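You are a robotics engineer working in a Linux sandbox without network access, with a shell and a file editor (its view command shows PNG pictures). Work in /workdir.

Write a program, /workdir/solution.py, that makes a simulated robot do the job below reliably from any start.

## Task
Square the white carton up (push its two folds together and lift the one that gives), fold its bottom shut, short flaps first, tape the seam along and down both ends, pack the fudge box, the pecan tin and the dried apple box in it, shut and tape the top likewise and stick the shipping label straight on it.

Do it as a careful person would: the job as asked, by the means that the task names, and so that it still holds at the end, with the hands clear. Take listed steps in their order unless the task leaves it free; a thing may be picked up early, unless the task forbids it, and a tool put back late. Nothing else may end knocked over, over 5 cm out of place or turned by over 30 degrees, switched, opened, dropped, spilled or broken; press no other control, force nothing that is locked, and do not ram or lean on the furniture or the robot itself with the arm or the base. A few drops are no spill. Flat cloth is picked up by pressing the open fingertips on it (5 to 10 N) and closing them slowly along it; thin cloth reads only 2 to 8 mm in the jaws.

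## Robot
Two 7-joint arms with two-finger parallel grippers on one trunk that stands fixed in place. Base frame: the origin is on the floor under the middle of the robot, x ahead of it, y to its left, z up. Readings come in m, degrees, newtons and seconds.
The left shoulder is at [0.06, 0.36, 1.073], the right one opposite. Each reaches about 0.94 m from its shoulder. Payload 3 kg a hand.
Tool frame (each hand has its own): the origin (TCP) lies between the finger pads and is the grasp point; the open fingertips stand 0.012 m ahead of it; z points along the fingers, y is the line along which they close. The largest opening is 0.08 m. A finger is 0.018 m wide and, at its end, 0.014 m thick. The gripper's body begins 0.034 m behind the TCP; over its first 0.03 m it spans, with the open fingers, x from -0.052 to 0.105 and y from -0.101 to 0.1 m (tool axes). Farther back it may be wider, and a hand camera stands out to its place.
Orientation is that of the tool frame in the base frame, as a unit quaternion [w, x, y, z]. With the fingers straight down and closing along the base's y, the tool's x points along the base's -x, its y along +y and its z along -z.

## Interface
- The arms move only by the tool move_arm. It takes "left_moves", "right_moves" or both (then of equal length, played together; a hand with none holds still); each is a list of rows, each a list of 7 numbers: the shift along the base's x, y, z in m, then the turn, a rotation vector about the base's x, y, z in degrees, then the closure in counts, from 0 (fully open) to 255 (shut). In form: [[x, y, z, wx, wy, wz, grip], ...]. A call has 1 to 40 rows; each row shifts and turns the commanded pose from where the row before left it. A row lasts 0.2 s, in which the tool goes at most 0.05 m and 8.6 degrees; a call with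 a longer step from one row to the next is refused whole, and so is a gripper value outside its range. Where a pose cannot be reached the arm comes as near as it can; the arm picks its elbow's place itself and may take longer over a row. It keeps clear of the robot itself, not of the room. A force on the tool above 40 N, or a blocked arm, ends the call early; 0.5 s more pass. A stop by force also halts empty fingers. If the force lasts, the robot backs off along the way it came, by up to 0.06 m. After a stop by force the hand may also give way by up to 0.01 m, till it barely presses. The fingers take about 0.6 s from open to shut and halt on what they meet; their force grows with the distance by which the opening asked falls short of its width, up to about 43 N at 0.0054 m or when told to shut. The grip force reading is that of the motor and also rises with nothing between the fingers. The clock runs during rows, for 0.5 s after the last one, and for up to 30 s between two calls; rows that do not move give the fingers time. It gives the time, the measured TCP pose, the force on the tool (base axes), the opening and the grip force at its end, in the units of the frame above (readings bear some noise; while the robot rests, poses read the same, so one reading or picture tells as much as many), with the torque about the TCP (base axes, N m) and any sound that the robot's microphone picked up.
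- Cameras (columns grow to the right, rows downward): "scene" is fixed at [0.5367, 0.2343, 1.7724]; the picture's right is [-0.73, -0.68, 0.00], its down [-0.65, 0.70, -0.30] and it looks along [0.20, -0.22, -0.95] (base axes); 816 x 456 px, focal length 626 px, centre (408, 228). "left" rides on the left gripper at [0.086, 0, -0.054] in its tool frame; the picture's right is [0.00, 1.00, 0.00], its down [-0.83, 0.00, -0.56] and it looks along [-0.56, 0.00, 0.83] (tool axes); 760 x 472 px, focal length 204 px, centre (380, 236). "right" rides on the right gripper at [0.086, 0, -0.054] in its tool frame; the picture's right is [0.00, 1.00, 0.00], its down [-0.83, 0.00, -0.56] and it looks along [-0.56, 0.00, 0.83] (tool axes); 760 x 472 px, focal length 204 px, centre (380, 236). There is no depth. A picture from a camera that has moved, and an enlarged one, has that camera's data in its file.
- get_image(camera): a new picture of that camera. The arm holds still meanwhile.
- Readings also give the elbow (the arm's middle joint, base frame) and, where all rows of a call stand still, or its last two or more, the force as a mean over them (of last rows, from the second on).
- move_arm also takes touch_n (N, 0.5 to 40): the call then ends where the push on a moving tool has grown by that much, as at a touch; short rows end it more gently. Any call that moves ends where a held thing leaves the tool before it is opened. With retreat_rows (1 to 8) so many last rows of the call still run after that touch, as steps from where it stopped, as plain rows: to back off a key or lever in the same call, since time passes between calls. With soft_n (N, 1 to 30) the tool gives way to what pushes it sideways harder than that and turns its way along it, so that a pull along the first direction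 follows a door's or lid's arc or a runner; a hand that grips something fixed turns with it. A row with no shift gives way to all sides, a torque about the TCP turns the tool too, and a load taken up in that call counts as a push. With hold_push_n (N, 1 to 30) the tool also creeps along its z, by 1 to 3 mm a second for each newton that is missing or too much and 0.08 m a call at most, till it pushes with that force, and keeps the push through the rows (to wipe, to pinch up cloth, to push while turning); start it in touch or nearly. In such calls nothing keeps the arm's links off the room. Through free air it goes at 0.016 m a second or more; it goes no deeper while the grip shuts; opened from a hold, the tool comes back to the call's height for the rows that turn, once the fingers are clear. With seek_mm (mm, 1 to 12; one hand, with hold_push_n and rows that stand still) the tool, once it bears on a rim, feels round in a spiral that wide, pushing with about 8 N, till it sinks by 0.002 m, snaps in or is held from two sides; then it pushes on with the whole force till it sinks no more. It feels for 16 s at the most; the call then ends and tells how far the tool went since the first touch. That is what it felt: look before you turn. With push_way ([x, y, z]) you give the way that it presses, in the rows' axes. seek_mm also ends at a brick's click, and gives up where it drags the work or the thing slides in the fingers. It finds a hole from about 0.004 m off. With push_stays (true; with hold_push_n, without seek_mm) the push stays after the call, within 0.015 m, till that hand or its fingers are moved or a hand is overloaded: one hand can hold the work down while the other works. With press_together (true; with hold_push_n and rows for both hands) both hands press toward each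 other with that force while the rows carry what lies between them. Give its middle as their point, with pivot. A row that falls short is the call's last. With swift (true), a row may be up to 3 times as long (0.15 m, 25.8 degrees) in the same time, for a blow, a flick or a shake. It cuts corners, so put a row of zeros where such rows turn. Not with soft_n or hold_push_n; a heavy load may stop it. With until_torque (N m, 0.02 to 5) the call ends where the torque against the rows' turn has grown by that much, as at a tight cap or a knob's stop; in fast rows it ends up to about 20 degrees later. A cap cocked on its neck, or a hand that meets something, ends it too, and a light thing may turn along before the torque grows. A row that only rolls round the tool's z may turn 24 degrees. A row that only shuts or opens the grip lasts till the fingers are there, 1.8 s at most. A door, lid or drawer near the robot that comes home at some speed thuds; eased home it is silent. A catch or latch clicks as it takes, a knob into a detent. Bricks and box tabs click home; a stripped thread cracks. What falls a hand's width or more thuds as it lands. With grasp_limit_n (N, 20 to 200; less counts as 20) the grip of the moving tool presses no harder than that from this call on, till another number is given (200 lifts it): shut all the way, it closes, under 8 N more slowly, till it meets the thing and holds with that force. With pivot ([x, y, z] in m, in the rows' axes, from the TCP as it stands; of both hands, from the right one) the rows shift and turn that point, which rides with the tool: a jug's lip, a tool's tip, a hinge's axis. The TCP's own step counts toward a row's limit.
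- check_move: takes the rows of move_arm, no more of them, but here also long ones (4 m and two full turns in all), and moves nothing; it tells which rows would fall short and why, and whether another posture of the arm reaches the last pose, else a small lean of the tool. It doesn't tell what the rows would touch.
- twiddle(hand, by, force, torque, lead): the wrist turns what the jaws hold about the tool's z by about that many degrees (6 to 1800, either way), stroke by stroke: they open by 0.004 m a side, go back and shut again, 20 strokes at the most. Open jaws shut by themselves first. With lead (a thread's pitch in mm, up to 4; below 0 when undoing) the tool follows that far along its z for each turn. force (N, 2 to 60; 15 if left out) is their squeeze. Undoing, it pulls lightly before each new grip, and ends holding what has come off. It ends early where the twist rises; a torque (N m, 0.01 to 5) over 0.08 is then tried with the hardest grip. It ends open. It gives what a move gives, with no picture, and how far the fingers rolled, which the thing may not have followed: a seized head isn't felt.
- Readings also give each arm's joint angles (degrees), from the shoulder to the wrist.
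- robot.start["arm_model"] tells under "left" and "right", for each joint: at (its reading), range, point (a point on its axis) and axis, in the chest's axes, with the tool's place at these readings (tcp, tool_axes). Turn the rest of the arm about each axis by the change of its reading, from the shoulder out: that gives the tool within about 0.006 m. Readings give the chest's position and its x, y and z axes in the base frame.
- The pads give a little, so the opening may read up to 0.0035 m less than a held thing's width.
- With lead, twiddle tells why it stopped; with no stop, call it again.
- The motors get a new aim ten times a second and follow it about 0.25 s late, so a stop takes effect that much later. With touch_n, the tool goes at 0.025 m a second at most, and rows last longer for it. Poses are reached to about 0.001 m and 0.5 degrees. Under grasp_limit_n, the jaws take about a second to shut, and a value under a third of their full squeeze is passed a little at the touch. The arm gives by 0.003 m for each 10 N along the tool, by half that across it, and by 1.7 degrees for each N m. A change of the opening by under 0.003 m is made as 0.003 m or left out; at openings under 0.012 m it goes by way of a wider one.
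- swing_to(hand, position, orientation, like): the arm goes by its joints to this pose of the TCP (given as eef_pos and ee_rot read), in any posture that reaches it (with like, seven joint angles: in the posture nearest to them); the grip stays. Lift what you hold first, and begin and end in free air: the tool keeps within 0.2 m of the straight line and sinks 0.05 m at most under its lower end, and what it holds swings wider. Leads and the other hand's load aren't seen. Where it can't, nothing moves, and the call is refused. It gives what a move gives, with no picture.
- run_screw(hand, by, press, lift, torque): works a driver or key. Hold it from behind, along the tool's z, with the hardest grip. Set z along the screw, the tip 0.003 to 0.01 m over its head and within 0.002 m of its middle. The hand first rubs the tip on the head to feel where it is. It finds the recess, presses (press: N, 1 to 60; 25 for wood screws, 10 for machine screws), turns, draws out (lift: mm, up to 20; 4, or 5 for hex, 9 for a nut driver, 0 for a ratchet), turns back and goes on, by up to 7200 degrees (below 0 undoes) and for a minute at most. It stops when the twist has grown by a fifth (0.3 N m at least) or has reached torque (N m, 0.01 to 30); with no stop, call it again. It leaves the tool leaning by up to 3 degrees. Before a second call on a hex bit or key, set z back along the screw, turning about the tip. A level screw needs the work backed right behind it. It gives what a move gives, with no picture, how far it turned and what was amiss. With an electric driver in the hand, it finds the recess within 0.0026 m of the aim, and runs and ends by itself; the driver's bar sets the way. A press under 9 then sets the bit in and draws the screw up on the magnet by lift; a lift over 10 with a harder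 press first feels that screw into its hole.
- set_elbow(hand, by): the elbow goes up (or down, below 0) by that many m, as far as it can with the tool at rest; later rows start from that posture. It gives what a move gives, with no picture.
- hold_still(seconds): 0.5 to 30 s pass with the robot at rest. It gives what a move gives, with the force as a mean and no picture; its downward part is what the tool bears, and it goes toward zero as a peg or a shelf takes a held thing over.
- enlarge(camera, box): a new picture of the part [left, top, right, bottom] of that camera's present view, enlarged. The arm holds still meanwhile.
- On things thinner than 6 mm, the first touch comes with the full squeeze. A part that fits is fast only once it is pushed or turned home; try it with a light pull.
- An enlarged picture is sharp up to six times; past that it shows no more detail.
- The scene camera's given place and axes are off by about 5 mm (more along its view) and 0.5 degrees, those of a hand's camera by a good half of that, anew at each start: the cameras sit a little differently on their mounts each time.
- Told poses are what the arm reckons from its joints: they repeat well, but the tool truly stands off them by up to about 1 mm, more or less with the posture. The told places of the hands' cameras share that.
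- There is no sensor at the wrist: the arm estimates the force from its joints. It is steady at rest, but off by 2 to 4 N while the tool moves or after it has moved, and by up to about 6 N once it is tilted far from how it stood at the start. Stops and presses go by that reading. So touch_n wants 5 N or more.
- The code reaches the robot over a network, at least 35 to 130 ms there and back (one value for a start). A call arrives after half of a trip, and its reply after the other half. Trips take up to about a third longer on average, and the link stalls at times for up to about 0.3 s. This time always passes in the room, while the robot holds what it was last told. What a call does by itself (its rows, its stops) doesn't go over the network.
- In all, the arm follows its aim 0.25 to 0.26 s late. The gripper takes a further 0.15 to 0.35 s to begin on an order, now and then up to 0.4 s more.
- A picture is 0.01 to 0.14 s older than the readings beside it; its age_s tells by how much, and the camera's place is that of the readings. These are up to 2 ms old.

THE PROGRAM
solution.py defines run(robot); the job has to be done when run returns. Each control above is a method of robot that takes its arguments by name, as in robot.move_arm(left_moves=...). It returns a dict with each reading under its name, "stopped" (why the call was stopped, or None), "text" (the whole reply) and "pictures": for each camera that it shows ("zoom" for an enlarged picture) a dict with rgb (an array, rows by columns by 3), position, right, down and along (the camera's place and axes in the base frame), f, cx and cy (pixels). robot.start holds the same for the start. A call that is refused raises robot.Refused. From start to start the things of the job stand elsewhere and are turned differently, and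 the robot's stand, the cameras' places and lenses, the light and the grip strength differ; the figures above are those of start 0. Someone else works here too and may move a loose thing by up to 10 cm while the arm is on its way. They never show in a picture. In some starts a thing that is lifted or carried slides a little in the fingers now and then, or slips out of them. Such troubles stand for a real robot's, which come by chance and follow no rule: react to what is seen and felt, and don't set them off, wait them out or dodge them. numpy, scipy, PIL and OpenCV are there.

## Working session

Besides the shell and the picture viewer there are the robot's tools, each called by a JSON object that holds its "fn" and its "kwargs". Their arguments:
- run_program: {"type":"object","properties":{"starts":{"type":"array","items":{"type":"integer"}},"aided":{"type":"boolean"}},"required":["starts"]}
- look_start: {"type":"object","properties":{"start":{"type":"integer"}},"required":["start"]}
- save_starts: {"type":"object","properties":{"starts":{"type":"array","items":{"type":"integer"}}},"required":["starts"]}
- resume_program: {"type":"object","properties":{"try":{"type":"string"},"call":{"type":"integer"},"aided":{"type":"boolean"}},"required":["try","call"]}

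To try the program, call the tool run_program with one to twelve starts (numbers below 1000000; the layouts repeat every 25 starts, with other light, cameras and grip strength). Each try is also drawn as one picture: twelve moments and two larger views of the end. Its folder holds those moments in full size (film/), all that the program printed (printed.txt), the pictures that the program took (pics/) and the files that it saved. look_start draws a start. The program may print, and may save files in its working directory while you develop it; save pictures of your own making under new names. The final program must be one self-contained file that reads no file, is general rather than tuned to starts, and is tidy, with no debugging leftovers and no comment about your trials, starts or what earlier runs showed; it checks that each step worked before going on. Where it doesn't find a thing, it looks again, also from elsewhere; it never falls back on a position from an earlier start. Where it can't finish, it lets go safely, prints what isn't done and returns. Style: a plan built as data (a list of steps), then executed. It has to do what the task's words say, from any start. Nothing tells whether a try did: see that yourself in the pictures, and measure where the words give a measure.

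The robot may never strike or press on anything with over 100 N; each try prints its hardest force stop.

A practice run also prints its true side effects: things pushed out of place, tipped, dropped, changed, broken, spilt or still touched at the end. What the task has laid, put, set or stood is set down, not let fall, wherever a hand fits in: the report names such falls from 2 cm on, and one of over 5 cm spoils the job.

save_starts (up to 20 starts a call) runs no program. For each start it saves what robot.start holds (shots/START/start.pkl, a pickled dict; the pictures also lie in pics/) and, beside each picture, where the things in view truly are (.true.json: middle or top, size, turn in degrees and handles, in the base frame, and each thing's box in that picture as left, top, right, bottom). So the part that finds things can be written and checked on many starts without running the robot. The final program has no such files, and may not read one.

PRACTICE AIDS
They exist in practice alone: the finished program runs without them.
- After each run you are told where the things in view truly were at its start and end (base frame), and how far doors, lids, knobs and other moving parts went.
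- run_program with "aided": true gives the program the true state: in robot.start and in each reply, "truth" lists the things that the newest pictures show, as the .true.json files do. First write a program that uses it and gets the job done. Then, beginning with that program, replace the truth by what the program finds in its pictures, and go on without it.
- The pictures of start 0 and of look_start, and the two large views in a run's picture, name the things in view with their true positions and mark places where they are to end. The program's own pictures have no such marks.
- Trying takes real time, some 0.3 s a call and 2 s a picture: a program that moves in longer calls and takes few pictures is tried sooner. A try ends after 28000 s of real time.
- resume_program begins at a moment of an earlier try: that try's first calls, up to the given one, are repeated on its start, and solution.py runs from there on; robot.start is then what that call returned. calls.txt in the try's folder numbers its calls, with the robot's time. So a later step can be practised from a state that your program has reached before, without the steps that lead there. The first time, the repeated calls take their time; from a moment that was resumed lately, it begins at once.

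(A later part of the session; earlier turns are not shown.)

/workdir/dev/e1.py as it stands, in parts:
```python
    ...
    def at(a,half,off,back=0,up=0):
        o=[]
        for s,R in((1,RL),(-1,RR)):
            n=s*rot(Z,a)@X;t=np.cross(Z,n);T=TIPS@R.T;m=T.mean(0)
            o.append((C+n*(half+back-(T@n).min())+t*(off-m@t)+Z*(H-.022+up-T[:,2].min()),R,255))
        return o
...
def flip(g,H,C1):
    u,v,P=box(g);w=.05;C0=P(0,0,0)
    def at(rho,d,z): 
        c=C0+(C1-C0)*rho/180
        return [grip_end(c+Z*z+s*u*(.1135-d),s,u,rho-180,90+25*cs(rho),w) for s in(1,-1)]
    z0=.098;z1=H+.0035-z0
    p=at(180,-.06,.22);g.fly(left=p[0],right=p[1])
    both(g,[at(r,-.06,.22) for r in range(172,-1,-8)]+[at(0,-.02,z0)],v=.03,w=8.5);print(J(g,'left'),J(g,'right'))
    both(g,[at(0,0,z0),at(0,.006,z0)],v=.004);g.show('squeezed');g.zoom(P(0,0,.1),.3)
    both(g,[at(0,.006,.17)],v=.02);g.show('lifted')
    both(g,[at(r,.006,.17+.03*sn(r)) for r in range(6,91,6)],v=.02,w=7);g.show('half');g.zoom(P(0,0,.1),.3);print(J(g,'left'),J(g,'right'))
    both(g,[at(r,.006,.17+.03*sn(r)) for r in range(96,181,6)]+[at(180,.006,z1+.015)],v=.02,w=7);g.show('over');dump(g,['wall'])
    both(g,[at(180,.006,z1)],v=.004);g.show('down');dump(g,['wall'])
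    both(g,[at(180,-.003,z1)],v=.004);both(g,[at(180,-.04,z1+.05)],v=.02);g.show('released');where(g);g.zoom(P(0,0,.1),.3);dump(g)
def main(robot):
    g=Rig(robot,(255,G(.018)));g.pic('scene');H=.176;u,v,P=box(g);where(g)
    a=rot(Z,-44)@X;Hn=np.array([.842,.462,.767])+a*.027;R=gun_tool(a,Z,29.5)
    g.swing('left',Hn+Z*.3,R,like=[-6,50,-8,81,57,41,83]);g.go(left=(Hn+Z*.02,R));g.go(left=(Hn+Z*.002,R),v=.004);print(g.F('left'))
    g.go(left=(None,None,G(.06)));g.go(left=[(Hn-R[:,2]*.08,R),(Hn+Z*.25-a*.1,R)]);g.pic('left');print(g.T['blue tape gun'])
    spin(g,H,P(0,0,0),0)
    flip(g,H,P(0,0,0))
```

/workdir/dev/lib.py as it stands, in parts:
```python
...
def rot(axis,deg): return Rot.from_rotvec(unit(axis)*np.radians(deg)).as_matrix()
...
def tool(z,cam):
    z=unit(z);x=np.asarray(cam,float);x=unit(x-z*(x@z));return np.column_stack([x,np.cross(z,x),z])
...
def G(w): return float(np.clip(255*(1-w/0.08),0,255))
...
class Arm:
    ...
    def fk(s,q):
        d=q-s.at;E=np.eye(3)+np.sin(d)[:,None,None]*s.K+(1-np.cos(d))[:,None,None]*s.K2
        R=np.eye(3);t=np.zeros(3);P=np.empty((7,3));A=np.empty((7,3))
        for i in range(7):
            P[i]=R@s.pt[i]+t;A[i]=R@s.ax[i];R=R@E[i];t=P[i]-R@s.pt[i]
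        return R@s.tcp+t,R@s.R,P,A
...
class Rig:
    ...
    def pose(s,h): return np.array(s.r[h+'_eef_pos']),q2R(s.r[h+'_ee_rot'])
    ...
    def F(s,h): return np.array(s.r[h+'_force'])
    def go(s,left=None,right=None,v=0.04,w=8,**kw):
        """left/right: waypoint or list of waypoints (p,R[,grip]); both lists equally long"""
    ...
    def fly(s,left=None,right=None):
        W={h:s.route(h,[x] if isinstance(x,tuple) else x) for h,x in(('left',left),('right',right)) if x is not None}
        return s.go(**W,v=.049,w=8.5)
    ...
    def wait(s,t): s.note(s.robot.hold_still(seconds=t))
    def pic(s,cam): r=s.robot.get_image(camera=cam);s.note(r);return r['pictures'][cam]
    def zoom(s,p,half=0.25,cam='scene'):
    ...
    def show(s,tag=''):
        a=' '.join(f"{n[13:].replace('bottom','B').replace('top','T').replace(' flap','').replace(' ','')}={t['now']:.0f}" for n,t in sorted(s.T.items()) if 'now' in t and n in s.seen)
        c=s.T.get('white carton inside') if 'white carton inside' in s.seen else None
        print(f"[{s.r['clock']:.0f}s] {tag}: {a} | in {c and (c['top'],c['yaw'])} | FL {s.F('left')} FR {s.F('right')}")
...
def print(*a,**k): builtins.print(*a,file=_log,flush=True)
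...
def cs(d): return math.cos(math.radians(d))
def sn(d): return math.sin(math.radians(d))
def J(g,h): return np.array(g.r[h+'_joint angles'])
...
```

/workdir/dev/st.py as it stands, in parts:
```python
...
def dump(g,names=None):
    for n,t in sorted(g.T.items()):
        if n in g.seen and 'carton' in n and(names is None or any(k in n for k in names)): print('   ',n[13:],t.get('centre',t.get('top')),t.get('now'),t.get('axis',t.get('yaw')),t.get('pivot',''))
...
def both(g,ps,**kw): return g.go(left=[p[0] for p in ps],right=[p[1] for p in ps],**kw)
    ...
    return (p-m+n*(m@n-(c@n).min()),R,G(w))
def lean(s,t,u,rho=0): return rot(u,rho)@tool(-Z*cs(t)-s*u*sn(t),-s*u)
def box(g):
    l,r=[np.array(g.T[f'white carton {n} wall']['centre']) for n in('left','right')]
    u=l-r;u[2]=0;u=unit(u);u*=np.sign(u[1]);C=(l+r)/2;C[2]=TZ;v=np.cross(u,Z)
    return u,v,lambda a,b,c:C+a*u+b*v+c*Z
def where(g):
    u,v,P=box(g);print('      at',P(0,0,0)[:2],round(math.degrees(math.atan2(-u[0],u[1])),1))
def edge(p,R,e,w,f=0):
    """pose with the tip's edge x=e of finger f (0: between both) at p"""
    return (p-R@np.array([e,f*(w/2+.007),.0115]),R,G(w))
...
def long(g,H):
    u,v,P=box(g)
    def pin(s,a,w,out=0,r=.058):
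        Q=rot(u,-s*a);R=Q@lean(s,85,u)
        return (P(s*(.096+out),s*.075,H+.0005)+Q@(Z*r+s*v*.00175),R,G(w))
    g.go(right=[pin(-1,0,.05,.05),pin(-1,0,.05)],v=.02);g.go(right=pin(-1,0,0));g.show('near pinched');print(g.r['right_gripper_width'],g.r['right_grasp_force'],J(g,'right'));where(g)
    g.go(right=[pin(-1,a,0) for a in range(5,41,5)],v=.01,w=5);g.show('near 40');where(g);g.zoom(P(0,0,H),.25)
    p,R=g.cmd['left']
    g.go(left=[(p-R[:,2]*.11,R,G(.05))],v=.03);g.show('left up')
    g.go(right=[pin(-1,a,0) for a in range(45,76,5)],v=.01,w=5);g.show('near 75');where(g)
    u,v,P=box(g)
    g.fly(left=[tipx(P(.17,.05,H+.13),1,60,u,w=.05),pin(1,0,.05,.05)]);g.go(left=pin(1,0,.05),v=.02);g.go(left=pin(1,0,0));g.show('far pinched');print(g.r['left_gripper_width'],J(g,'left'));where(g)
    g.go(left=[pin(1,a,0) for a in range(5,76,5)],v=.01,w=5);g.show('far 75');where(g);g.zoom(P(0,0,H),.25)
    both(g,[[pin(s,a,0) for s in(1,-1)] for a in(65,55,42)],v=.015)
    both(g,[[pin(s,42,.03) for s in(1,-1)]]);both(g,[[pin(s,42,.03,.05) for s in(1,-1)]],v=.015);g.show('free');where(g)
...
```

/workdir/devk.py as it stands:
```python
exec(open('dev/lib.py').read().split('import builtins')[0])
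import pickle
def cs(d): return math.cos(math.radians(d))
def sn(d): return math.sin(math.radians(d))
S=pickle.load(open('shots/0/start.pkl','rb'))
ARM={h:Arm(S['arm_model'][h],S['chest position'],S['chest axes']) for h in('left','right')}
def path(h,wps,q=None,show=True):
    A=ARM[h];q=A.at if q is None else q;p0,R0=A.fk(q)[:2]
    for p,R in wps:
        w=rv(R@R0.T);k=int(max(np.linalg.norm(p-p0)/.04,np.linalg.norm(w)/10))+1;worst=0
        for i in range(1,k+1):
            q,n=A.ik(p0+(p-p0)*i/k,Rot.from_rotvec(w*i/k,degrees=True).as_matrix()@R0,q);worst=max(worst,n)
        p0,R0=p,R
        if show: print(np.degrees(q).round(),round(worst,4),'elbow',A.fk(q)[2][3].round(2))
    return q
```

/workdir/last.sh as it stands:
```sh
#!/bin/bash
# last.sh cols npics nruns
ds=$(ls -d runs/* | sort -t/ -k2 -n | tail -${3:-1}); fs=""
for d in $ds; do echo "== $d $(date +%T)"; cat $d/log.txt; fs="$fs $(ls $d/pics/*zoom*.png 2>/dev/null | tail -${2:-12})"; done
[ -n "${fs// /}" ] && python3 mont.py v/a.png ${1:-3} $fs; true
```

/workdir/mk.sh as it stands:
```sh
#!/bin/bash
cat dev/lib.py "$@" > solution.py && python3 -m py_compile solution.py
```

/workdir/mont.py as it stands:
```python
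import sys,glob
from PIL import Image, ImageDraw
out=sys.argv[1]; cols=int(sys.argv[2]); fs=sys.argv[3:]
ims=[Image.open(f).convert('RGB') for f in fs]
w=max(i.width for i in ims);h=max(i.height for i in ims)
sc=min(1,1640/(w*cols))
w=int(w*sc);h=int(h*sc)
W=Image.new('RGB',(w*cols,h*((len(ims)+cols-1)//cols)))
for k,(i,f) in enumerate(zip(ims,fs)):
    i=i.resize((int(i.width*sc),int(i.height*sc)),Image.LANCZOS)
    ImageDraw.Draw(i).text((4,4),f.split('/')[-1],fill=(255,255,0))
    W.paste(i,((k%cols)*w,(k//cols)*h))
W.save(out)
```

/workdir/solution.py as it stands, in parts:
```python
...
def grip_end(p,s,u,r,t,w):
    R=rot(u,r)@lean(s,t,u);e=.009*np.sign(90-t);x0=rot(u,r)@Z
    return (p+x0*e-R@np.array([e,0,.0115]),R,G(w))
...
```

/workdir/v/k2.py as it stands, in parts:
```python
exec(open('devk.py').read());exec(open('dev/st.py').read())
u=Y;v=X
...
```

{"fn": "resume_program", "kwargs": {"try": "036_start37", "call": 116, "aided": true}}

```text
start 37: the program ran to its end; ended at 263 s after 31 calls; force stops 4, the hardest at 50 N; side effects: none; picture: runs/044_start37/film.png
truly, at the start (base frame, m): fudge box middle [0.677, -0.237, 0.758], turned 3.0 degrees; white carton inside top [0.643, 0.178, 0.818], turned -89.0 degrees; pecan tin middle [0.507, -0.434, 0.771], turned -43.0 degrees; dried apple box middle [0.642, -0.367, 0.76], turned -29.0 degrees; shipping label middle [0.803, -0.216, 0.815], turned -115.0 degrees; white carton left bottom flap middle [0.602, 0.213, 0.748], turned to 0.0 degrees (shut 90.0, open 0.0); white carton left wall middle [0.687, 0.214, 0.748], turned to 2.0 degrees (shut 90.0, open 0.0); white carton front bottom flap middle [0.599, 0.177, 0.742], turned to 0.0 degrees (shut 90.0, open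 0.0); white carton left top flap middle [0.772, 0.216, 0.748], turned to 0.0 degrees (shut 90.0, open 0.0); white carton front top flap middle [0.776, 0.18, 0.742], turned to 0.0 degrees (shut 90.0, open 0.0); white carton back bottom flap middle [0.601, 0.027, 0.751], turned to 0.0 degrees (shut 90.0, open 0.0); white carton back wall middle [0.69, 0.029, 0.751], turned to 178.0 degrees (shut 90.0, open 0.0); white carton back top flap middle [0.779, 0.031, 0.751], turned to 0.0 degrees (shut 90.0, open 0.0)
truly, at the end (base frame, m): white carton middle [0.736, 0.14, 0.866], turned 99.0 degrees; fudge box middle [0.677, -0.237, 0.758], turned 3.0 degrees; white carton inside top [0.66, 0.129, 0.911], turned 99.0 degrees; pecan tin middle [0.507, -0.434, 0.771], turned -43.0 degrees; shipping label middle [0.803, -0.216, 0.815], turned -115.0 degrees; white carton right wall middle [0.643, 0.243, 0.866], turned to 87.4 degrees (shut 90.0, open 0.0); white carton left wall middle [0.676, 0.022, 0.866], turned to 87.4 degrees (shut 90.0, open 0.0); white carton right bottom flap middle [0.647, 0.205, 0.913], turned to 89.9 degrees (shut 90.0, open 0.0); white carton left bottom flap middle [0.672, 0.06, 0.913], turned to 89.8 degrees (shut 90.0, open 0.0); white carton front bottom flap middle [0.698, 0.135, 0.917], turned to 90.0 degrees (shut 90.0, open 0.0); white carton left top flap middle [0.676, 0.022, 0.782], turned to -0.1 degrees (shut 90.0, open 0.0); white carton back bottom flap middle [0.621, 0.13, 0.918], turned to 89.4 degrees (shut 90.0, open 0.0); white carton back wall middle [0.583, 0.124, 0.866], turned to 92.6 degrees (shut 90.0, open 0.0); white carton back top flap middle [0.583, 0.124, 0.778], turned to 0.4 degrees (shut 90.0, open 0.0);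 label feeder middle [0.826, -0.227, 0.777], turned -115.0 degrees; blue tape gun middle [0.921, 0.409, 0.769], turned -44.0 degrees
truly, parts that move: white carton left bottom flap turns from 90 (shut) to 0 (open) degrees: 0 at the start, 0 to 110.1 on the way, 89.8 at the end; white carton left wall turns from 90 (shut) to 0 (open) degrees: 2 at the start, 2 to 89.5 on the way, 87.4 at the end; white carton front bottom flap turns from 90 (shut) to 0 (open) degrees: 0 at the start, -1.4 to 90.3 on the way, 90 at the end; white carton left top flap turns from 90 (shut) to 0 (open) degrees: 0 at the start, -0.1 to 0 on the way, -0.1 at the end; white carton front top flap turns from 90 (shut) to 0 (open) degrees: 0 at the start, 0 to 3.5 on the way, 2.1 at the end; white carton back bottom flap turns from 90 (shut) to 0 (open) degrees: 0 at the start, -1.5 to 90.3 on the way, 89.4 at the end; white carton back wall turns from 90 (shut) to 0 (open) degrees: 178 at the start, 90.5 to 178 on the way, 92.6 at the end; white carton back top flap turns from 90 (shut) to 0 (open) degrees: 0 at the start, -4.2 to 11.6 on the way, 0.4 at the end
```

```bash
cd /workdir && ./last.sh 3 6
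```

```text
== runs/044_start37 21:04:13
      at [0.675  0.1165] 1.5
[ 0.3 -1.1  3.3]
{'name': 'blue tape gun', 'centre': [0.921, 0.409, 0.769], 'size': [0.307, 0.125, 0.058], 'yaw': -44.0, 'tilt': 0, 'foot_top_z': [0.74, 0.798], 'handles': [[0.842, 0.462, 0.769]]}
[ 14.4  39.2 -10.2  78.9  35.4  64.   80.1] [ 14.3  15.9  26.8 126.6  40.1   8.1 119.6]
[ 18.3  13.8  -6.9 128.1  42.5  40.9  68.3] [ 24.4  44.3   4.4  85.9  38.9  24.6 114.8] [ 2.6 -0.9  0.5] [-0.9 -0.4 -1.6]
[218s] spun: backB=90 backT=1 backwall=93 frontB=90 leftB=90 leftT=-0 leftwall=87 rightB=90 rightwall=87 | in ([0.665, 0.116, 0.911], 1.0) | FL [ 1.7 -0.8  1. ] FR [-1.  -0.5 -1.3]
      at [0.6685 0.1165] -89.2
[13.3 48.4 -7.1 63.3 32.8 68.1 86.2] [ 37.6  14.    8.6 126.9  50.1   7.9 117.6]
[ 15.1  17.6  -8.4 122.1  40.9  44.8  66.3] [ 23.6  37.1   4.2  97.6  47.1  21.9 105.8] [ 3.6 -0.2  0.4] [-2.  -0.6 -0.1]
[231s] spun: backB=90 backT=1 backwall=93 frontB=90 leftB=90 leftT=-0 leftwall=87 rightB=90 rightwall=87 | in ([0.672, 0.113, 0.911], 93.0) | FL [ 3.1 -0.5  0.9] FR [-0.1 -0.4 -1.7]
      at [0.6715 0.116 ] 2.8
[ 12.1  43.2 -22.6 105.   86.5  88.9  44.5] [13.3 46.8  2.4 94.5 86.2 67.5 48.1]
[247s] squeezed: backB=90 backT=1 backwall=93 frontB=90 leftB=90 leftT=-0 leftwall=87 rightB=90 rightwall=87 | in ([0.674, 0.113, 0.911], 95.0) | FL [ 0.6 18.6  1.1] FR [  1.2 -23.3  -1.9]
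[249s] lifted: backB=90 backT=0 backwall=93 frontB=90 leftB=90 leftT=-0 leftwall=87 rightB=90 rightwall=87 | in ([0.675, 0.113, 0.911], 95.0) | FL [1.9 7.1 3.9] FR [ 1.8 -7.5  2.7]
  off right [ 0.0211 -0.0042  0.0103] [-61.7349 150.8892  -5.537 ] [  4.8  46.8  11.4  89.6  90.3  78.  118.6] ''
[252s] half: backB=90 backT=12 backwall=93 frontB=90 leftB=90 leftT=-0 leftwall=87 rightB=90 rightwall=87 | in ([0.659, 0.112, 0.91], 95.0) | FL [ 1.3  8.9 10. ] FR [ 7.  -8.7 18.6]
[  6.7  42.  -18.7 100.9  92.9 103.1 118.5] [  4.8  46.8  11.4  89.6  90.3  78.  118.6]
  STOP: stopped in row 22 (right hand): the force on the tool passed its limit at 44 N (the readings are from after the stop); the commanded pose is now the measured one
[257s] over: backB=88 backT=-4 backwall=93 frontB=90 leftB=90 leftT=-0 leftwall=87 rightB=90 rightwall=87 | in ([0.688, 0.118, 0.911], 101.0) | FL [4.2 2.  0. ] FR [ 0.  -4.2  8.7]
    back wall [0.611, 0.109, 0.866] 92.6 [0.0, 0.0, 1.0] [0.591, 0.217, 0.866]
    left wall [0.709, 0.011, 0.866] 87.4 [0.0, 0.0, 1.0] [0.635, 0.001, 0.866]
    right wall [0.665, 0.231, 0.866] 87.4 [0.0, 0.0, 1.0] [0.739, 0.24, 0.866]
  STOP: stopped in row 7 (right hand): the force on the tool passed its limit at 48 N (the readings are from after the stop); the commanded pose is now the measured one
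[259s] down: backB=86 backT=-1 backwall=93 frontB=90 leftB=90 leftT=-0 leftwall=87 rightB=90 rightwall=87 | in ([0.685, 0.117, 0.911], 101.0) | FL [ 3.2 -0.9 -0.4] FR [ 2.6 -1.   7.9]
    back wall [0.608, 0.108, 0.866] 92.6 [0.0, 0.0, 1.0] [0.589, 0.217, 0.866]
    left wall [0.706, 0.011, 0.866] 87.4 [0.0, 0.0, 1.0] [0.632, 0.001, 0.866]
    right wall [0.662, 0.23, 0.866] 87.4 [0.0, 0.0, 1.0] [0.737, 0.24, 0.866]
  STOP: stopped in row 8 (right hand): the force on the tool passed its limit at 48 N (the readings are from after the stop); the commanded pose is now the measured one
  STOP: stopped in row 6 (left hand): the force on the tool passed its limit at 50 N (the readings are from after the stop); the commanded pose is now the measured one
[263s] released: backB=89 backT=0 backwall=93 frontB=90 leftB=90 leftT=-0 leftwall=87 rightB=90 rightwall=87 | in ([0.659, 0.131, 0.913], 98.0) | FL [ 2.3 -2.9  0. ] FR [ 1.4 -1.4 -2.6]
      at [0.6585 0.133 ] 7.9
     [0.736, 0.14, 0.866] None 99.0 
    back bottom flap [0.621, 0.13, 0.918] 89.4 [-0.15, 0.99, 0.0] [0.583, 0.124, 0.917]
    back top flap [0.583, 0.124, 0.778] 0.4 [0.15, -0.99, 0.0] [0.583, 0.124, 0.816]
    back wall [0.583, 0.124, 0.866] 92.6 [0.0, 0.0, 1.0] [0.569, 0.233, 0.866]
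    front bottom flap [0.698, 0.135, 0.917] 90.0 [0.15, -0.99, 0.0] [0.736, 0.14, 0.917]
    inside [0.66, 0.129, 0.911] None 99.0 
    left bottom flap [0.672, 0.06, 0.913] 89.8 [-0.99, -0.1, 0.0] [0.676, 0.022, 0.913]
    left top flap [0.676, 0.022, 0.782] -0.1 [0.99, 0.1, 0.0] [0.676, 0.022, 0.82]
    left wall [0.676, 0.022, 0.866] 87.4 [0.0, 0.0, 1.0] [0.601, 0.016, 0.866]
    right bottom flap [0.647, 0.205, 0.913] 89.9 [0.99, 0.1, 0.0] [0.643, 0.243, 0.913]
    right wall [0.643, 0.243, 0.866] 87.4 [0.0, 0.0, 1.0] [0.718, 0.249, 0.866]
```

```bash
cd /workdir && grep -n "23[01]\.[0-9] s" runs/044_start37/calls.txt; python3 - <<'E'
import re
s=open('dev/st.py').read()
s=s.replace("def lean(s,t,u,rho=0): return rot(u,rho)@tool(-Z*cs(t)-s*u*sn(t),-s*u)","def lean(s,t,u,rho=0): return rot(u,rho)@tool(-Z*cs(t)-s*u*sn(t),Z*sn(t)-s*u*cs(t))")
e=open('dev/e1.py').read()
a,b=e.split('def main')
open('dev/st.py','w').write(s+a)
open('dev/e1.py','w').write('''def main(robot):
    g=Rig(robot,(255,255));g.pic('scene');H=.176;u,v,P=box(g);where(g)
    flip(g,H,P(0,0,0))
''')
E
./mk.sh dev/st.py dev/e1.py
```

```text
132:132 230.8 s move_arm
133:133 230.8 s get_image
```

{"fn": "resume_program", "kwargs": {"try": "044_start37", "call": 133, "aided": true}}

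```text
start 37: the program ran to its end; ended at 256 s after 13 calls; force stops 0; side effects: none; picture: runs/045_start37/film.png
truly, at the start (base frame, m): fudge box middle [0.677, -0.237, 0.758], turned 3.0 degrees; white carton inside top [0.643, 0.178, 0.818], turned -89.0 degrees; pecan tin middle [0.507, -0.434, 0.771], turned -43.0 degrees; dried apple box middle [0.642, -0.367, 0.76], turned -29.0 degrees; shipping label middle [0.803, -0.216, 0.815], turned -115.0 degrees; white carton left bottom flap middle [0.602, 0.213, 0.748], turned to 0.0 degrees (shut 90.0, open 0.0); white carton left wall middle [0.687, 0.214, 0.748], turned to 2.0 degrees (shut 90.0, open 0.0); white carton front bottom flap middle [0.599, 0.177, 0.742], turned to 0.0 degrees (shut 90.0, open 0.0); white carton left top flap middle [0.772, 0.216, 0.748], turned to 0.0 degrees (shut 90.0, open 0.0); white carton front top flap middle [0.776, 0.18, 0.742], turned to 0.0 degrees (shut 90.0, open 0.0); white carton back bottom flap middle [0.601, 0.027, 0.751], turned to 0.0 degrees (shut 90.0, open 0.0); white carton back wall middle [0.69, 0.029, 0.751], turned to 178.0 degrees (shut 90.0, open 0.0); white carton back top flap middle [0.779, 0.031, 0.751], turned to 0.0 degrees (shut 90.0, open 0.0)
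truly, at the end (base frame, m): white carton middle [0.669, 0.117, 0.868], turned 96.0 degrees; fudge box middle [0.677, -0.237, 0.758], turned 3.0 degrees; white carton inside top [0.59, 0.11, 0.909], turned 96.0 degrees; pecan tin middle [0.507, -0.434, 0.771], turned -43.0 degrees; shipping label middle [0.803, -0.216, 0.815], turned -115.0 degrees; white carton left wall middle [0.603, 0.002, 0.866], turned to 87.4 degrees (shut 90.0, open 0.0); white carton right wall middle [0.581, 0.224, 0.862], turned to 87.4 degrees (shut 90.0, open 0.0); white carton left bottom flap middle [0.598, 0.04, 0.912], turned to 89.9 degrees (shut 90.0, open 0.0); white carton left top flap middle [0.607, 0.001, 0.781], turned to 0.6 degrees (shut 90.0, open 0.0); white carton right bottom flap middle [0.581, 0.187, 0.91], turned to 89.9 degrees (shut 90.0, open 0.0); white carton front bottom flap middle [0.628, 0.114, 0.917], turned to 90.2 degrees (shut 90.0, open 0.0); white carton front top flap middle [0.672, 0.116, 0.78], turned to 1.3 degrees (shut 90.0, open 0.0); white carton back bottom flap middle [0.551, 0.113, 0.913], turned to 90.2 degrees (shut 90.0, open 0.0); white carton back wall middle [0.515, 0.109, 0.86], turned to 92.6 degrees (shut 90.0, open 0.0); label feeder middle [0.826, -0.227, 0.777], turned -115.0 degrees; blue tape gun middle [0.921, 0.409, 0.769], turned -44.0 degrees
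truly, parts that move: white carton left bottom flap turns from 90 (shut) to 0 (open) degrees: 0 at the start, 0 to 90 on the way, 89.9 at the end; white carton left wall turns from 90 (shut) to 0 (open) degrees: 2 at the start, 2 to 87.4 on the way, 87.4 at the end; white carton front bottom flap turns from 90 (shut) to 0 (open) degrees: 0 at the start, 0 to 90.3 on the way, 90.2 at the end; white carton left top flap turns from 90 (shut) to 0 (open) degrees: 0 at the start, 0 to 0.6 on the way, 0.6 at the end; white carton front top flap turns from 90 (shut) to 0 (open) degrees: 0 at the start, 0 to 1.3 on the way, 1.3 at the end; white carton back bottom flap turns from 90 (shut) to 0 (open) degrees: 0 at the start, 0 to 90.3 on the way, 90.2 at the end; white carton back wall turns from 90 (shut) to 0 (open) degrees: 178 at the start, 92.6 to 178 on the way, 92.6 at the end; white carton back top flap turns from 90 (shut) to 0 (open) degrees: 0 at the start, 0 to 0 on the way, 0 at the end
```

```bash
cd /workdir && ./last.sh 3 6
```

```text
== runs/045_start37 21:08:29
      at [0.6715 0.116 ] 2.8
[  -6.    39.2   -0.2  106.5   72.8   71.7 -143.5] [  -3.2   48.6   24.3   96.    68.3   50.6 -133.5]
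[243s] squeezed: backB=90 backwall=93 frontB=90 leftB=90 leftwall=87 rightB=90 rightwall=87 | in ([0.667, 0.113, 0.911], 96.0) | FL [2.5 8.3 1.3] FR [  2.2 -10.9  -2.2]
[244s] lifted: backB=90 backwall=93 frontB=90 leftB=90 leftwall=87 rightB=90 rightwall=87 | in ([0.667, 0.112, 0.915], 95.0) | FL [ 1.8  7.3 -0.7] FR [  1.9 -10.8  -3.5]
[248s] half: backB=90 backwall=93 frontB=90 leftB=90 leftwall=87 rightB=90 rightwall=87 | in ([0.63, 0.11, 0.911], 96.0) | FL [5.2 8.2 7.3] FR [  2.1 -13.    4.4]
[-10.2  36.8   1.7 106.9  84.7  91.8 -54.2] [ -7.2  46.7  26.8  95.9  84.2  68.9 -50.3]
[252s] over: backB=90 backwall=93 frontB=90 leftB=90 leftwall=87 rightB=90 rightwall=87 | in ([0.592, 0.109, 0.909], 96.0) | FL [3.1 7.9 2.1] FR [  2.7 -11.6  -0.1]
    back wall [0.517, 0.108, 0.861] 92.6 [-0.04, 0.0, 1.0] [0.508, 0.217, 0.86]
    left wall [0.605, 0.001, 0.865] 87.4 [-0.04, 0.0, 1.0] [0.53, -0.002, 0.862]
    right wall [0.583, 0.223, 0.863] 87.4 [-0.04, 0.0, 1.0] [0.658, 0.226, 0.866]
[254s] down: backB=90 backwall=93 frontB=90 leftB=90 leftwall=87 rightB=90 rightwall=87 | in ([0.592, 0.109, 0.909], 96.0) | FL [2.8 8.3 2.1] FR [  1.3 -11.1  -2.1]
    back wall [0.517, 0.108, 0.861] 92.6 [-0.04, 0.01, 1.0] [0.508, 0.217, 0.86]
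    left wall [0.604, 0.001, 0.865] 87.4 [-0.04, 0.01, 1.0] [0.529, -0.001, 0.862]
    right wall [0.583, 0.223, 0.863] 87.4 [-0.04, 0.01, 1.0] [0.658, 0.226, 0.866]
[256s] released: backB=90 backwall=93 frontB=90 leftB=90 leftwall=87 rightB=90 rightwall=87 | in ([0.59, 0.11, 0.909], 96.0) | FL [ 2.6 -3.4  0.3] FR [ 1.1  0.2 -3.4]
      at [0.592 0.113] 5.7
     [0.669, 0.117, 0.868] None 96.0 
    back bottom flap [0.551, 0.113, 0.913] 90.2 [-0.1, 1.0, -0.02] [0.513, 0.109, 0.911]
    back wall [0.515, 0.109, 0.86] 92.6 [-0.05, 0.01, 1.0] [0.506, 0.218, 0.858]
    front bottom flap [0.628, 0.114, 0.917] 90.2 [0.1, -1.0, 0.02] [0.666, 0.118, 0.919]
    inside [0.59, 0.11, 0.909] None 96.0 
    left bottom flap [0.598, 0.04, 0.912] 89.9 [-1.0, -0.05, -0.05] [0.6, 0.002, 0.913]
    left wall [0.603, 0.002, 0.866] 87.4 [-0.05, 0.01, 1.0] [0.528, -0.001, 0.862]
    right bottom flap [0.581, 0.187, 0.91] 89.9 [1.0, 0.05, 0.05] [0.579, 0.225, 0.909]
    right wall [0.581, 0.224, 0.862] 87.4 [-0.05, 0.01, 1.0] [0.656, 0.227, 0.866]
```

View /workdir/v/a.png

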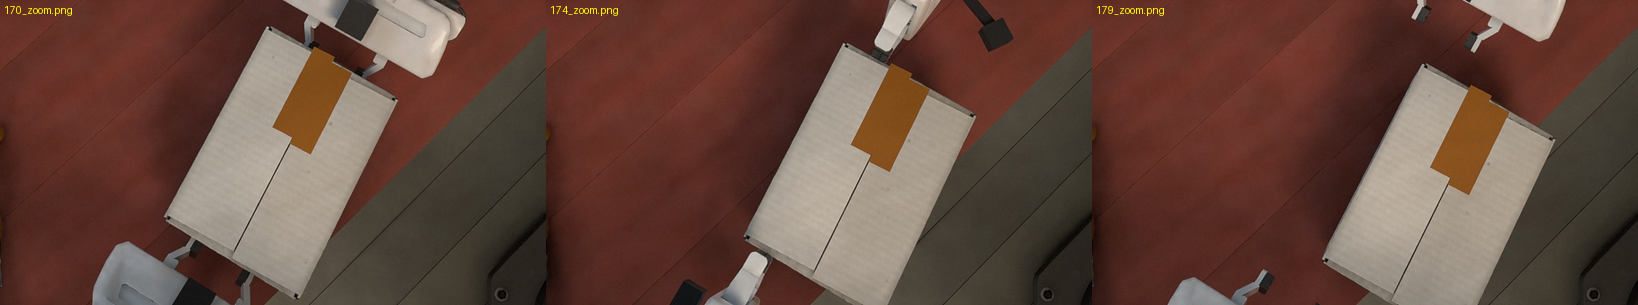

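```bash
cd /workdir && python3 - <<'E'
exec(open('devk.py').read())
for h,q in(('left',[-6,39.2,-0.2,106.5,72.8,71.7,-143.5]),('right',[-3.2,48.6,24.3,96,68.3,50.6,-133.5]),('left',[-10.2,36.8,1.7,106.9,84.7,91.8,-54.2])):
    p,R,_,_=ARM[h].fk(np.radians(q));print(p-[0,0,.74],R[:,2],R[:,0])
E
cat runs/045_start37/calls.txt | tail -14; ls runs/045_start37/film
```

```text
[0.6646 0.2633 0.1035] [ 0.0424 -0.9068 -0.4195] [-0.0227  0.4189 -0.9078]
[ 0.6795 -0.0315  0.104 ] [-0.0451  0.9058 -0.4213] [ 0.0224 -0.4207 -0.9069]
[0.6674 0.2407 0.2025] [ 0.061  -0.9981 -0.0115] [-0.9981 -0.0609 -0.0077]
133 230.8 s get_image
134 230.9 s get_image
135 232.9 s move_arm
136 240.7 s move_arm
137 242.7 s move_arm
138 242.7 s enlarge
139 244.1 s move_arm
140 247.7 s move_arm
141 247.8 s enlarge
142 252.2 s move_arm
143 253.6 s move_arm
144 254.7 s move_arm
145 256.1 s move_arm
146 256.2 s enlarge
00_190s.png
01_201s.png
02_201s.png
03_216s.png
04_229s.png
05_229s.png
06_231s.png
07_231s.png
08_231s.png
09_244s.png
10_244s.png
11_256s.png
```

View /workdir/runs/045_start37/film.png

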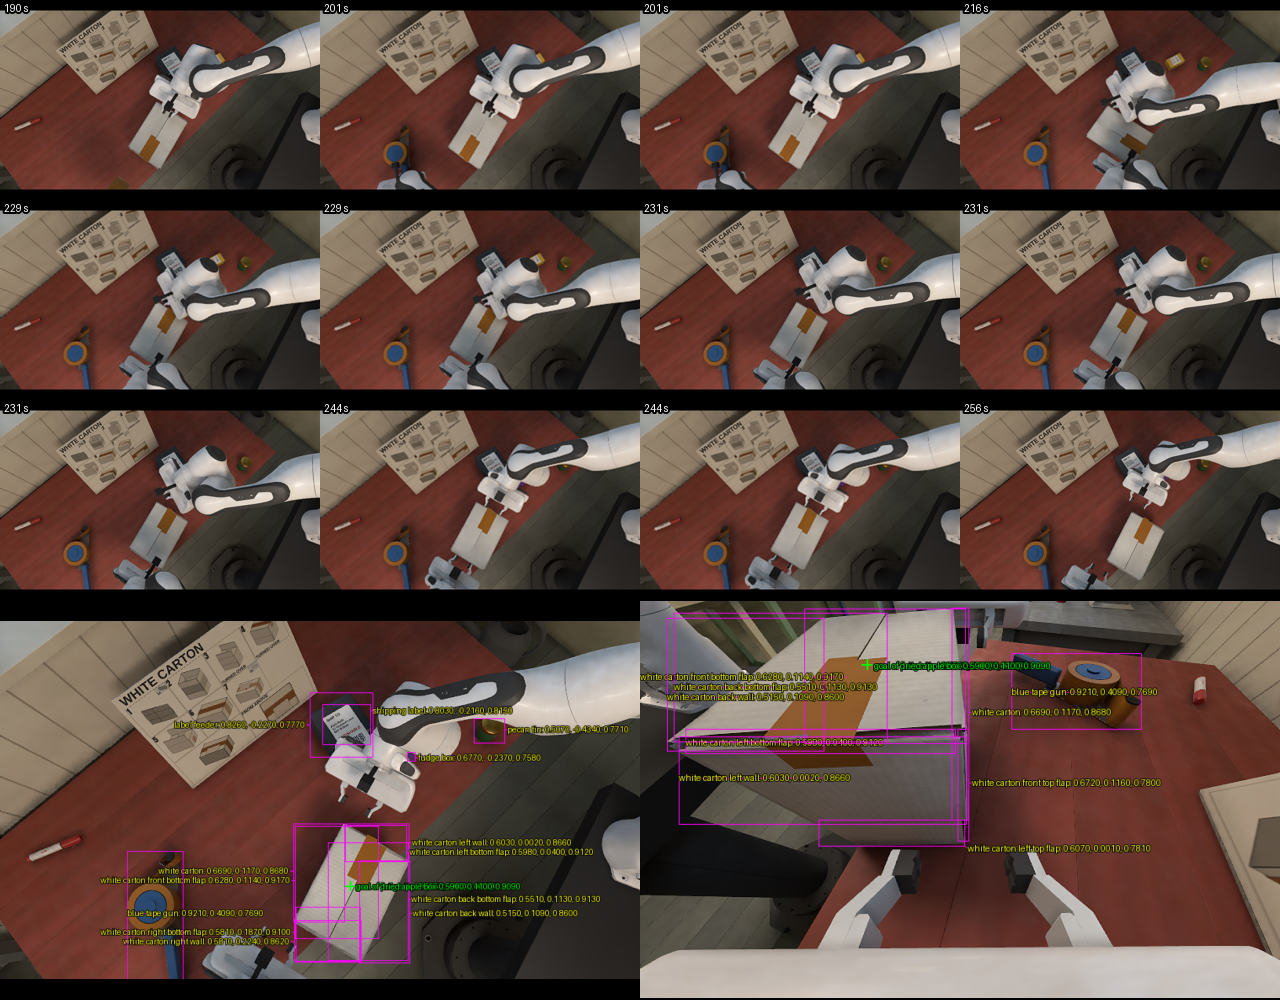

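```bash
cd /workdir && python3 - <<'E'
s=open('dev/st.py').read()
s=s.replace("""    both(g,[at(0,.006,.17)],v=.02);g.show('lifted')
""","""    for z in(.103,.108,.115,.125,.14,.155,.17):
        both(g,[at(0,.006,z)],v=.005);print(z,g.T['white carton inside']['top'],g.F('left'),g.F('right'),g.pose('left')[0],repr(g.r['text'].split('clock')[0]))
    if g.T['white carton inside']['top'][2]<.96: return
""")
open('dev/st.py','w').write(s)
E
./mk.sh dev/st.py dev/e1.py
```

```text
(no output)
```

{"fn": "resume_program", "kwargs": {"try": "044_start37", "call": 133, "aided": true}}

```text
start 37: the program ran to its end; ended at 250 s after 12 calls; force stops 0; side effects: gift carton right is still touched; gift carton left is still touched; picture: runs/046_start37/film.png
truly, at the start (base frame, m): fudge box middle [0.677, -0.237, 0.758], turned 3.0 degrees; white carton inside top [0.643, 0.178, 0.818], turned -89.0 degrees; pecan tin middle [0.507, -0.434, 0.771], turned -43.0 degrees; dried apple box middle [0.642, -0.367, 0.76], turned -29.0 degrees; shipping label middle [0.803, -0.216, 0.815], turned -115.0 degrees; white carton left bottom flap middle [0.602, 0.213, 0.748], turned to 0.0 degrees (shut 90.0, open 0.0); white carton left wall middle [0.687, 0.214, 0.748], turned to 2.0 degrees (shut 90.0, open 0.0); white carton front bottom flap middle [0.599, 0.177, 0.742], turned to 0.0 degrees (shut 90.0, open 0.0); white carton left top flap middle [0.772, 0.216, 0.748], turned to 0.0 degrees (shut 90.0, open 0.0); white carton front top flap middle [0.776, 0.18, 0.742], turned to 0.0 degrees (shut 90.0, open 0.0); white carton back bottom flap middle [0.601, 0.027, 0.751], turned to 0.0 degrees (shut 90.0, open 0.0); white carton back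 wall middle [0.69, 0.029, 0.751], turned to 178.0 degrees (shut 90.0, open 0.0); white carton back top flap middle [0.779, 0.031, 0.751], turned to 0.0 degrees (shut 90.0, open 0.0)
truly, at the end (base frame, m): white carton middle [0.746, 0.12, 0.871], turned 95.0 degrees; fudge box middle [0.677, -0.237, 0.758], turned 3.0 degrees; white carton inside top [0.67, 0.113, 0.915], turned 95.0 degrees; pecan tin middle [0.507, -0.434, 0.771], turned -43.0 degrees; shipping label middle [0.803, -0.216, 0.815], turned -115.0 degrees; white carton left wall middle [0.68, 0.005, 0.87], turned to 87.4 degrees (shut 90.0, open 0.0); white carton right wall middle [0.659, 0.228, 0.871], turned to 87.4 degrees (shut 90.0, open 0.0); white carton left bottom flap middle [0.678, 0.043, 0.917], turned to 89.9 degrees (shut 90.0, open 0.0); white carton right bottom flap middle [0.661, 0.189, 0.918], turned to 89.9 degrees (shut 90.0, open 0.0); white carton left top flap middle [0.68, 0.005, 0.785], turned to -0.1 degrees (shut 90.0, open 0.0); white carton front bottom flap middle [0.708, 0.116, 0.921], turned to 90.2 degrees (shut 90.0, open 0.0); white carton back bottom flap middle [0.631, 0.116, 0.921], turned to 90.2 degrees (shut 90.0, open 0.0); white carton back wall middle [0.593, 0.112, 0.871], turned to 92.6 degrees (shut 90.0, open 0.0); white carton front top flap middle [0.746, 0.121, 0.782], turned to 0.9 degrees (shut 90.0, open 0.0); white carton back top flap middle [0.593, 0.113, 0.782], turned to 0.8 degrees (shut 90.0, open 0.0); label feeder middle [0.826, -0.227, 0.777], turned -115.0 degrees
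truly, parts that move: white carton left bottom flap turns from 90 (shut) to 0 (open) degrees: 0 at the start, 0 to 90 on the way, 89.9 at the end; white carton left wall turns from 90 (shut) to 0 (open) degrees: 2 at the start, 2 to 87.4 on the way, 87.4 at the end; white carton front bottom flap turns from 90 (shut) to 0 (open) degrees: 0 at the start, 0 to 90.3 on the way, 90.2 at the end; white carton left top flap turns from 90 (shut) to 0 (open) degrees: 0 at the start, -0.1 to 0 on the way, -0.1 at the end; white carton front top flap turns from 90 (shut) to 0 (open) degrees: 0 at the start, 0 to 0.9 on the way, 0.9 at the end; white carton back bottom flap turns from 90 (shut) to 0 (open) degrees: 0 at the start, 0 to 90.3 on the way, 90.2 at the end; white carton back wall turns from 90 (shut) to 0 (open) degrees: 178 at the start, 92.6 to 178 on the way, 92.6 at the end; white carton back top flap turns from 90 (shut) to 0 (open) degrees: 0 at the start, 0 to 0.8 on the way, 0.8 at the end
```

```bash
cd /workdir && ./last.sh 3 6
```

```text
== runs/046_start37 21:11:23
      at [0.6715 0.116 ] 2.8
[  -5.6   39.2   -0.6  106.5   72.9   71.7 -143.6] [  -3.2   48.5   24.3   96.3   68.8   50.3 -134. ]
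[243s] squeezed: backB=90 backwall=93 frontB=90 leftB=90 leftT=-0 leftwall=87 rightB=90 rightwall=87 | in ([0.67, 0.113, 0.911], 95.0) | FL [2.3 8.9 1.6] FR [  2.2 -11.3  -2.5]
0.103 [0.67, 0.113, 0.911] [1.5 9.3 0.9] [  1.1 -11.5  -2.4] [0.666  0.2446 0.8482] ''
0.108 [0.67, 0.113, 0.911] [1.7 7.7 0.6] [  1.6 -12.3  -3.2] [0.6664 0.2444 0.8529] ''
0.115 [0.67, 0.113, 0.911] [1.2 7.7 0.7] [  2.6 -10.8  -3.4] [0.6656 0.2444 0.8605] ''
0.125 [0.67, 0.113, 0.911] [ 2.3  7.3 -0.3] [  1.6 -11.8  -2.4] [0.6661 0.2442 0.8704] ''
0.14 [0.67, 0.113, 0.911] [1.4 6.8 0.6] [  1.4 -12.1  -1.4] [0.6658 0.244  0.8855] ''
0.155 [0.67, 0.112, 0.911] [ 0.3  8.1 -0.2] [  1.7 -12.1  -1.3] [0.6657 0.2439 0.9003] ''
0.17 [0.67, 0.113, 0.915] [ 0.7  8.2 -1.2] [  2.1 -10.   -4. ] [0.666  0.2443 0.9151] ''
```

```bash
cd /workdir && cat > dev/e1.py <<'E'
def main(robot):
    g=Rig(robot,(255,255));g.pic('scene');H=.176;u,v,P=box(g);where(g)
    def at(t,d,z,r=0): return [grip_end(P(s*(.1135-d),0,z),s,u,r,t,.06) for s in(1,-1)]
    p=at(65,-.06,.22);g.fly(left=p[0],right=p[1])
    for t,d,z in((65,.006,.12),(78,.006,.12),(84,.006,.12),(90,.006,.12),(96,.006,.14),(105,.006,.15),(65,.012,.12),(50,.006,.12)):
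        g.pic('scene');u,v,P=box(g)
        both(g,[at(t,-.006,z)],v=.02);both(g,[at(t,d,z)],v=.004);f=g.F('left'),g.F('right')
        both(g,[at(t,d,z+.015)],v=.005);a=g.T['white carton inside']['top'][2];g.wait(2)
        print(t,d,a,g.T['white carton inside']['top'][2],*f,g.F('left'),g.F('right'))
        both(g,[at(t,d,z)],v=.005);both(g,[at(t,-.006,z)],v=.005)
E
./mk.sh dev/st.py dev/e1.py
```

```text
(no output)
```

{"fn": "resume_program", "kwargs": {"try": "044_start37", "call": 133, "aided": true}}

```text
start 37: the program ran to its end; ended at 306 s after 58 calls; force stops 0; side effects: none; picture: runs/047_start37/film.png
truly, at the start (base frame, m): fudge box middle [0.677, -0.237, 0.758], turned 3.0 degrees; white carton inside top [0.643, 0.178, 0.818], turned -89.0 degrees; pecan tin middle [0.507, -0.434, 0.771], turned -43.0 degrees; dried apple box middle [0.642, -0.367, 0.76], turned -29.0 degrees; shipping label middle [0.803, -0.216, 0.815], turned -115.0 degrees; white carton left bottom flap middle [0.602, 0.213, 0.748], turned to 0.0 degrees (shut 90.0, open 0.0); white carton left wall middle [0.687, 0.214, 0.748], turned to 2.0 degrees (shut 90.0, open 0.0); white carton front bottom flap middle [0.599, 0.177, 0.742], turned to 0.0 degrees (shut 90.0, open 0.0); white carton left top flap middle [0.772, 0.216, 0.748], turned to 0.0 degrees (shut 90.0, open 0.0); white carton front top flap middle [0.776, 0.18, 0.742], turned to 0.0 degrees (shut 90.0, open 0.0); white carton back bottom flap middle [0.601, 0.027, 0.751], turned to 0.0 degrees (shut 90.0, open 0.0); white carton back wall middle [0.69, 0.029, 0.751], turned to 178.0 degrees (shut 90.0, open 0.0); white carton back top flap middle [0.779, 0.031, 0.751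], turned to 0.0 degrees (shut 90.0, open 0.0)
truly, at the end (base frame, m): white carton middle [0.737, 0.128, 0.866], turned 102.0 degrees; white carton inside top [0.662, 0.112, 0.911], turned 102.0 degrees; dried apple box middle [0.642, -0.367, 0.76], turned -29.0 degrees; shipping label middle [0.804, -0.215, 0.815], turned -115.0 degrees; white carton left wall middle [0.685, 0.006, 0.866], turned to 87.6 degrees (shut 90.0, open 0.0); white carton right wall middle [0.639, 0.225, 0.866], turned to 87.6 degrees (shut 90.0, open 0.0); white carton left bottom flap middle [0.678, 0.043, 0.913], turned to 89.8 degrees (shut 90.0, open 0.0); white carton right bottom flap middle [0.645, 0.187, 0.913], turned to 89.8 degrees (shut 90.0, open 0.0); white carton left top flap middle [0.685, 0.006, 0.782], turned to -0.1 degrees (shut 90.0, open 0.0); white carton front bottom flap middle [0.7, 0.12, 0.917], turned to 90.1 degrees (shut 90.0, open 0.0); white carton back bottom flap middle [0.623, 0.11, 0.917], turned to 90.1 degrees (shut 90.0, open 0.0); white carton back wall middle [0.586, 0.102, 0.866], turned to 92.4 degrees (shut 90.0, open 0.0); label feeder middle [0.827, -0.226, 0.777], turned -115.0 degrees; blue tape gun middle [0.921, 0.409, 0.769], turned -44.0 degrees; leaflet middle [1.093, -0.117, 0.873], turned -107.0 degrees
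truly, parts that move: white carton left bottom flap turns from 90 (shut) to 0 (open) degrees: 0 at the start, 0 to 90 on the way, 89.8 at the end; white carton left wall turns from 90 (shut) to 0 (open) degrees: 2 at the start, 2 to 87.7 on the way, 87.6 at the end; white carton front bottom flap turns from 90 (shut) to 0 (open) degrees: 0 at the start, 0 to 90.3 on the way, 90.1 at the end; white carton left top flap turns from 90 (shut) to 0 (open) degrees: 0 at the start, -0.1 to 0 on the way, -0.1 at the end; white carton front top flap turns from 90 (shut) to 0 (open) degrees: 0 at the start, 0 to 0 on the way, 0 at the end; white carton back bottom flap turns from 90 (shut) to 0 (open) degrees: 0 at the start, 0 to 90.3 on the way, 90.1 at the end; white carton back wall turns from 90 (shut) to 0 (open) degrees: 178 at the start, 92.4 to 178 on the way, 92.4 at the end; white carton back top flap turns from 90 (shut) to 0 (open) degrees: 0 at the start, 0 to 0 on the way, 0 at the end
```

```bash
cd /workdir && ./last.sh 3 6
```

```text
== runs/047_start37 21:16:30
      at [0.6715 0.116 ] 2.8
65 0.006 0.911 0.911 [1.6 8.1 2.1] [  1.6 -11.7  -2. ] [2.7 8.4 0.9] [  1.4 -10.7  -4.1]
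78 0.006 0.925 0.925 [-1.3  9.4  1.7] [  5.5 -11.3  -1.7] [-2.6  8.8 -0.4] [  6.2 -12.   -3.9]
84 0.006 0.925 0.925 [-1.6  9.3  3. ] [  6.3 -12.6  -0.4] [-2.7  9.9 -0.2] [  5.8 -11.3  -2.7]
90 0.006 0.925 0.925 [-1.2 10.5  2.1] [  4.4 -14.6   0.1] [-1.9  9.8 -1. ] [  5.4 -13.1  -2.3]
96 0.006 0.924 0.925 [-1.4 11.4  2.8] [  5.  -13.2  -0.4] [-1.8 10.1 -1.1] [  5.8 -12.   -2.7]
  STOP: stopped in row 2 (right hand): the arm was blocked (hand on something outside); the commanded pose is now the measured one
  STOP: stopped in row 3 (right hand): the arm was blocked (hand on something outside); the commanded pose is now the measured one
105 0.006 0.921 0.921 [ 3.3 -0.8  0.3] [ 3.3 -0.8 -2.7] [ 3.  10.3 -0.3] [  3.2 -11.8  -2.1]
  STOP: stopped in row 2 (right hand): the arm was blocked (hand on something outside); the commanded pose is now the measured one
  STOP: stopped in row 5 (right hand): the arm was blocked (hand on something outside); the commanded pose is now the measured one
65 0.012 0.911 0.911 [-0.4 15.2 -0.4] [  4.  -20.7  -1.4] [-0.4 16.2  0. ] [  3.3 -19.4  -3.4]
50 0.006 0.911 0.911 [-0.3  8.7 -0.2] [  2.6 -11.   -2.1] [ 0.9  8.5 -2. ] [  4.  -11.7  -2.4]
```

```bash
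cd /workdir
cat > dev/e1.py <<'E'
def lay_down(g):
    u,v,P=box(g);w=.02
    def at(rho,d,lift=0):
        c=P(0,0,.0785*sn(rho)+.09*cs(rho)+lift)+rot(u,rho)@(-v*.05+Z*.06)
        return [grip_end(c+s*u*(.1135-d),s,u,rho-60,81,w) for s in(1,-1)]
    p=at(0,-.03,.05);g.fly(left=p[0],right=p[1]);both(g,[at(0,-.012)],v=.03);both(g,[at(0,.007)],v=.004)
    both(g,[at(0,.007,.008)]+[at(r,.007,.008) for r in range(6,91,6)],v=.012,w=6);g.show('laid');dump(g,['wall']);print(J(g,'left'),J(g,'right'))
    both(g,[at(90,.007,.001),at(90,-.003,.001)],v=.004);both(g,[at(90,-.03,.0),at(90,-.04,.1)],v=.03);g.pic('scene');g.show('released');dump(g,['wall'])
def stand_up(g,top=.1795):
    u,v,P=box(g);C=P(0,-.0357,0)
    def at(rho,w,out=0,dz=0):
        Q=rot(u,rho-90);R=Q@lean(1,40,u)
        return (C+Z*(.0785*cs(rho)+top/2*sn(rho)+dz)+Q@(u*.06+v*.0768+Z*(top/2-.011))-R[:,2]*out,R,G(w))
    g.fly(left=[at(0,.04,.06,.08),at(0,.04,.04)]);print(J(g,'left'));g.go(left=at(0,.04),v=.02);g.go(left=at(0,0));print(g.r['left_gripper_width']);g.zoom(P(0,0,.1),.3)
    g.go(left=[at(r,0,0,.004) for r in range(0,46,5)],v=.015,w=5);g.show('45');dump(g,['wall']);print(J(g,'left'))
    g.go(left=[at(r,0,0,.004) for r in range(50,91,5)]+[at(90,0,0,.001)],v=.015,w=5);g.show('90');dump(g,['wall']);print(J(g,'left'))
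    g.go(left=at(90,.03,0,.001));g.go(left=at(90,.03,.06));g.zoom(P(0,0,.1),.3);g.show('up');dump(g)
def short_out(g,H,top=120):
    u,v,P=box(g)
    def at(a,back=0,r=.058):
        return [edge(P(s*.11,0,H-.005)+(Z*cs(a)+s*u*sn(a))*r+(Z*sn(a)-s*u*cs(a))*(back+.006*cs(min(90,a*3))),lean(s,20,u),-.009,.04) for s in(1,-1)]
    p=at(0,.015,.11);g.fly(left=p[0],right=p[1]);both(g,[at(0,.012)],v=.02);last=0
    for a in(30,60,90,105,top):
        both(g,[at(b) for b in range(last,a+1,5)],v=.008);last=a;g.show(f'out {a}')
    both(g,[at(b) for b in range(top,50,-15)]+[at(50,.06)],v=.02);g.zoom(P(0,0,.1),.3);g.show('free');where(g)
def long_out(g,H):
    u,v,P=box(g)
    def pin(s,a,w,out=0,up=0,r=.058):
        Q=rot(u,-s*a);R=Q@lean(s,70,u)
        return (P(s*(.096+out),s*.075,H+.0005+up)+Q@(Z*r+s*v*.00175),R,G(w))
    both(g,[[pin(s,0,.04,o,z) for s in(1,-1)] for o,z in((.04,.07),(.03,.03),(0,0))],v=.02);both(g,[[pin(s,0,0) for s in(1,-1)]]);g.show('pinched')
    for A in(range(-5,-41,-5),range(-45,-76,-5)):
        both(g,[[pin(s,a,0) for s in(1,-1)] for a in A],v=.01,w=5);g.show('out');print(J(g,'left'),J(g,'right'))
    both(g,[[pin(s,a,0) for s in(1,-1)] for a in(-65,-55,-42)],v=.015)
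    both(g,[[pin(s,-42,.03) for s in(1,-1)]]);both(g,[[pin(s,-42,.03,o,z) for s in(1,-1)] for o,z in((.04,.01),(.06,.1))],v=.02);g.zoom(P(0,0,.1),.3);g.show('free');where(g)
def main(robot):
    g=Rig(robot,(255,255));g.pic('scene');lay_down(g);stand_up(g);short_out(g,.1045);long_out(g,.1045)
E
./mk.sh dev/st.py dev/e1.py
```

```text
(no output)
```

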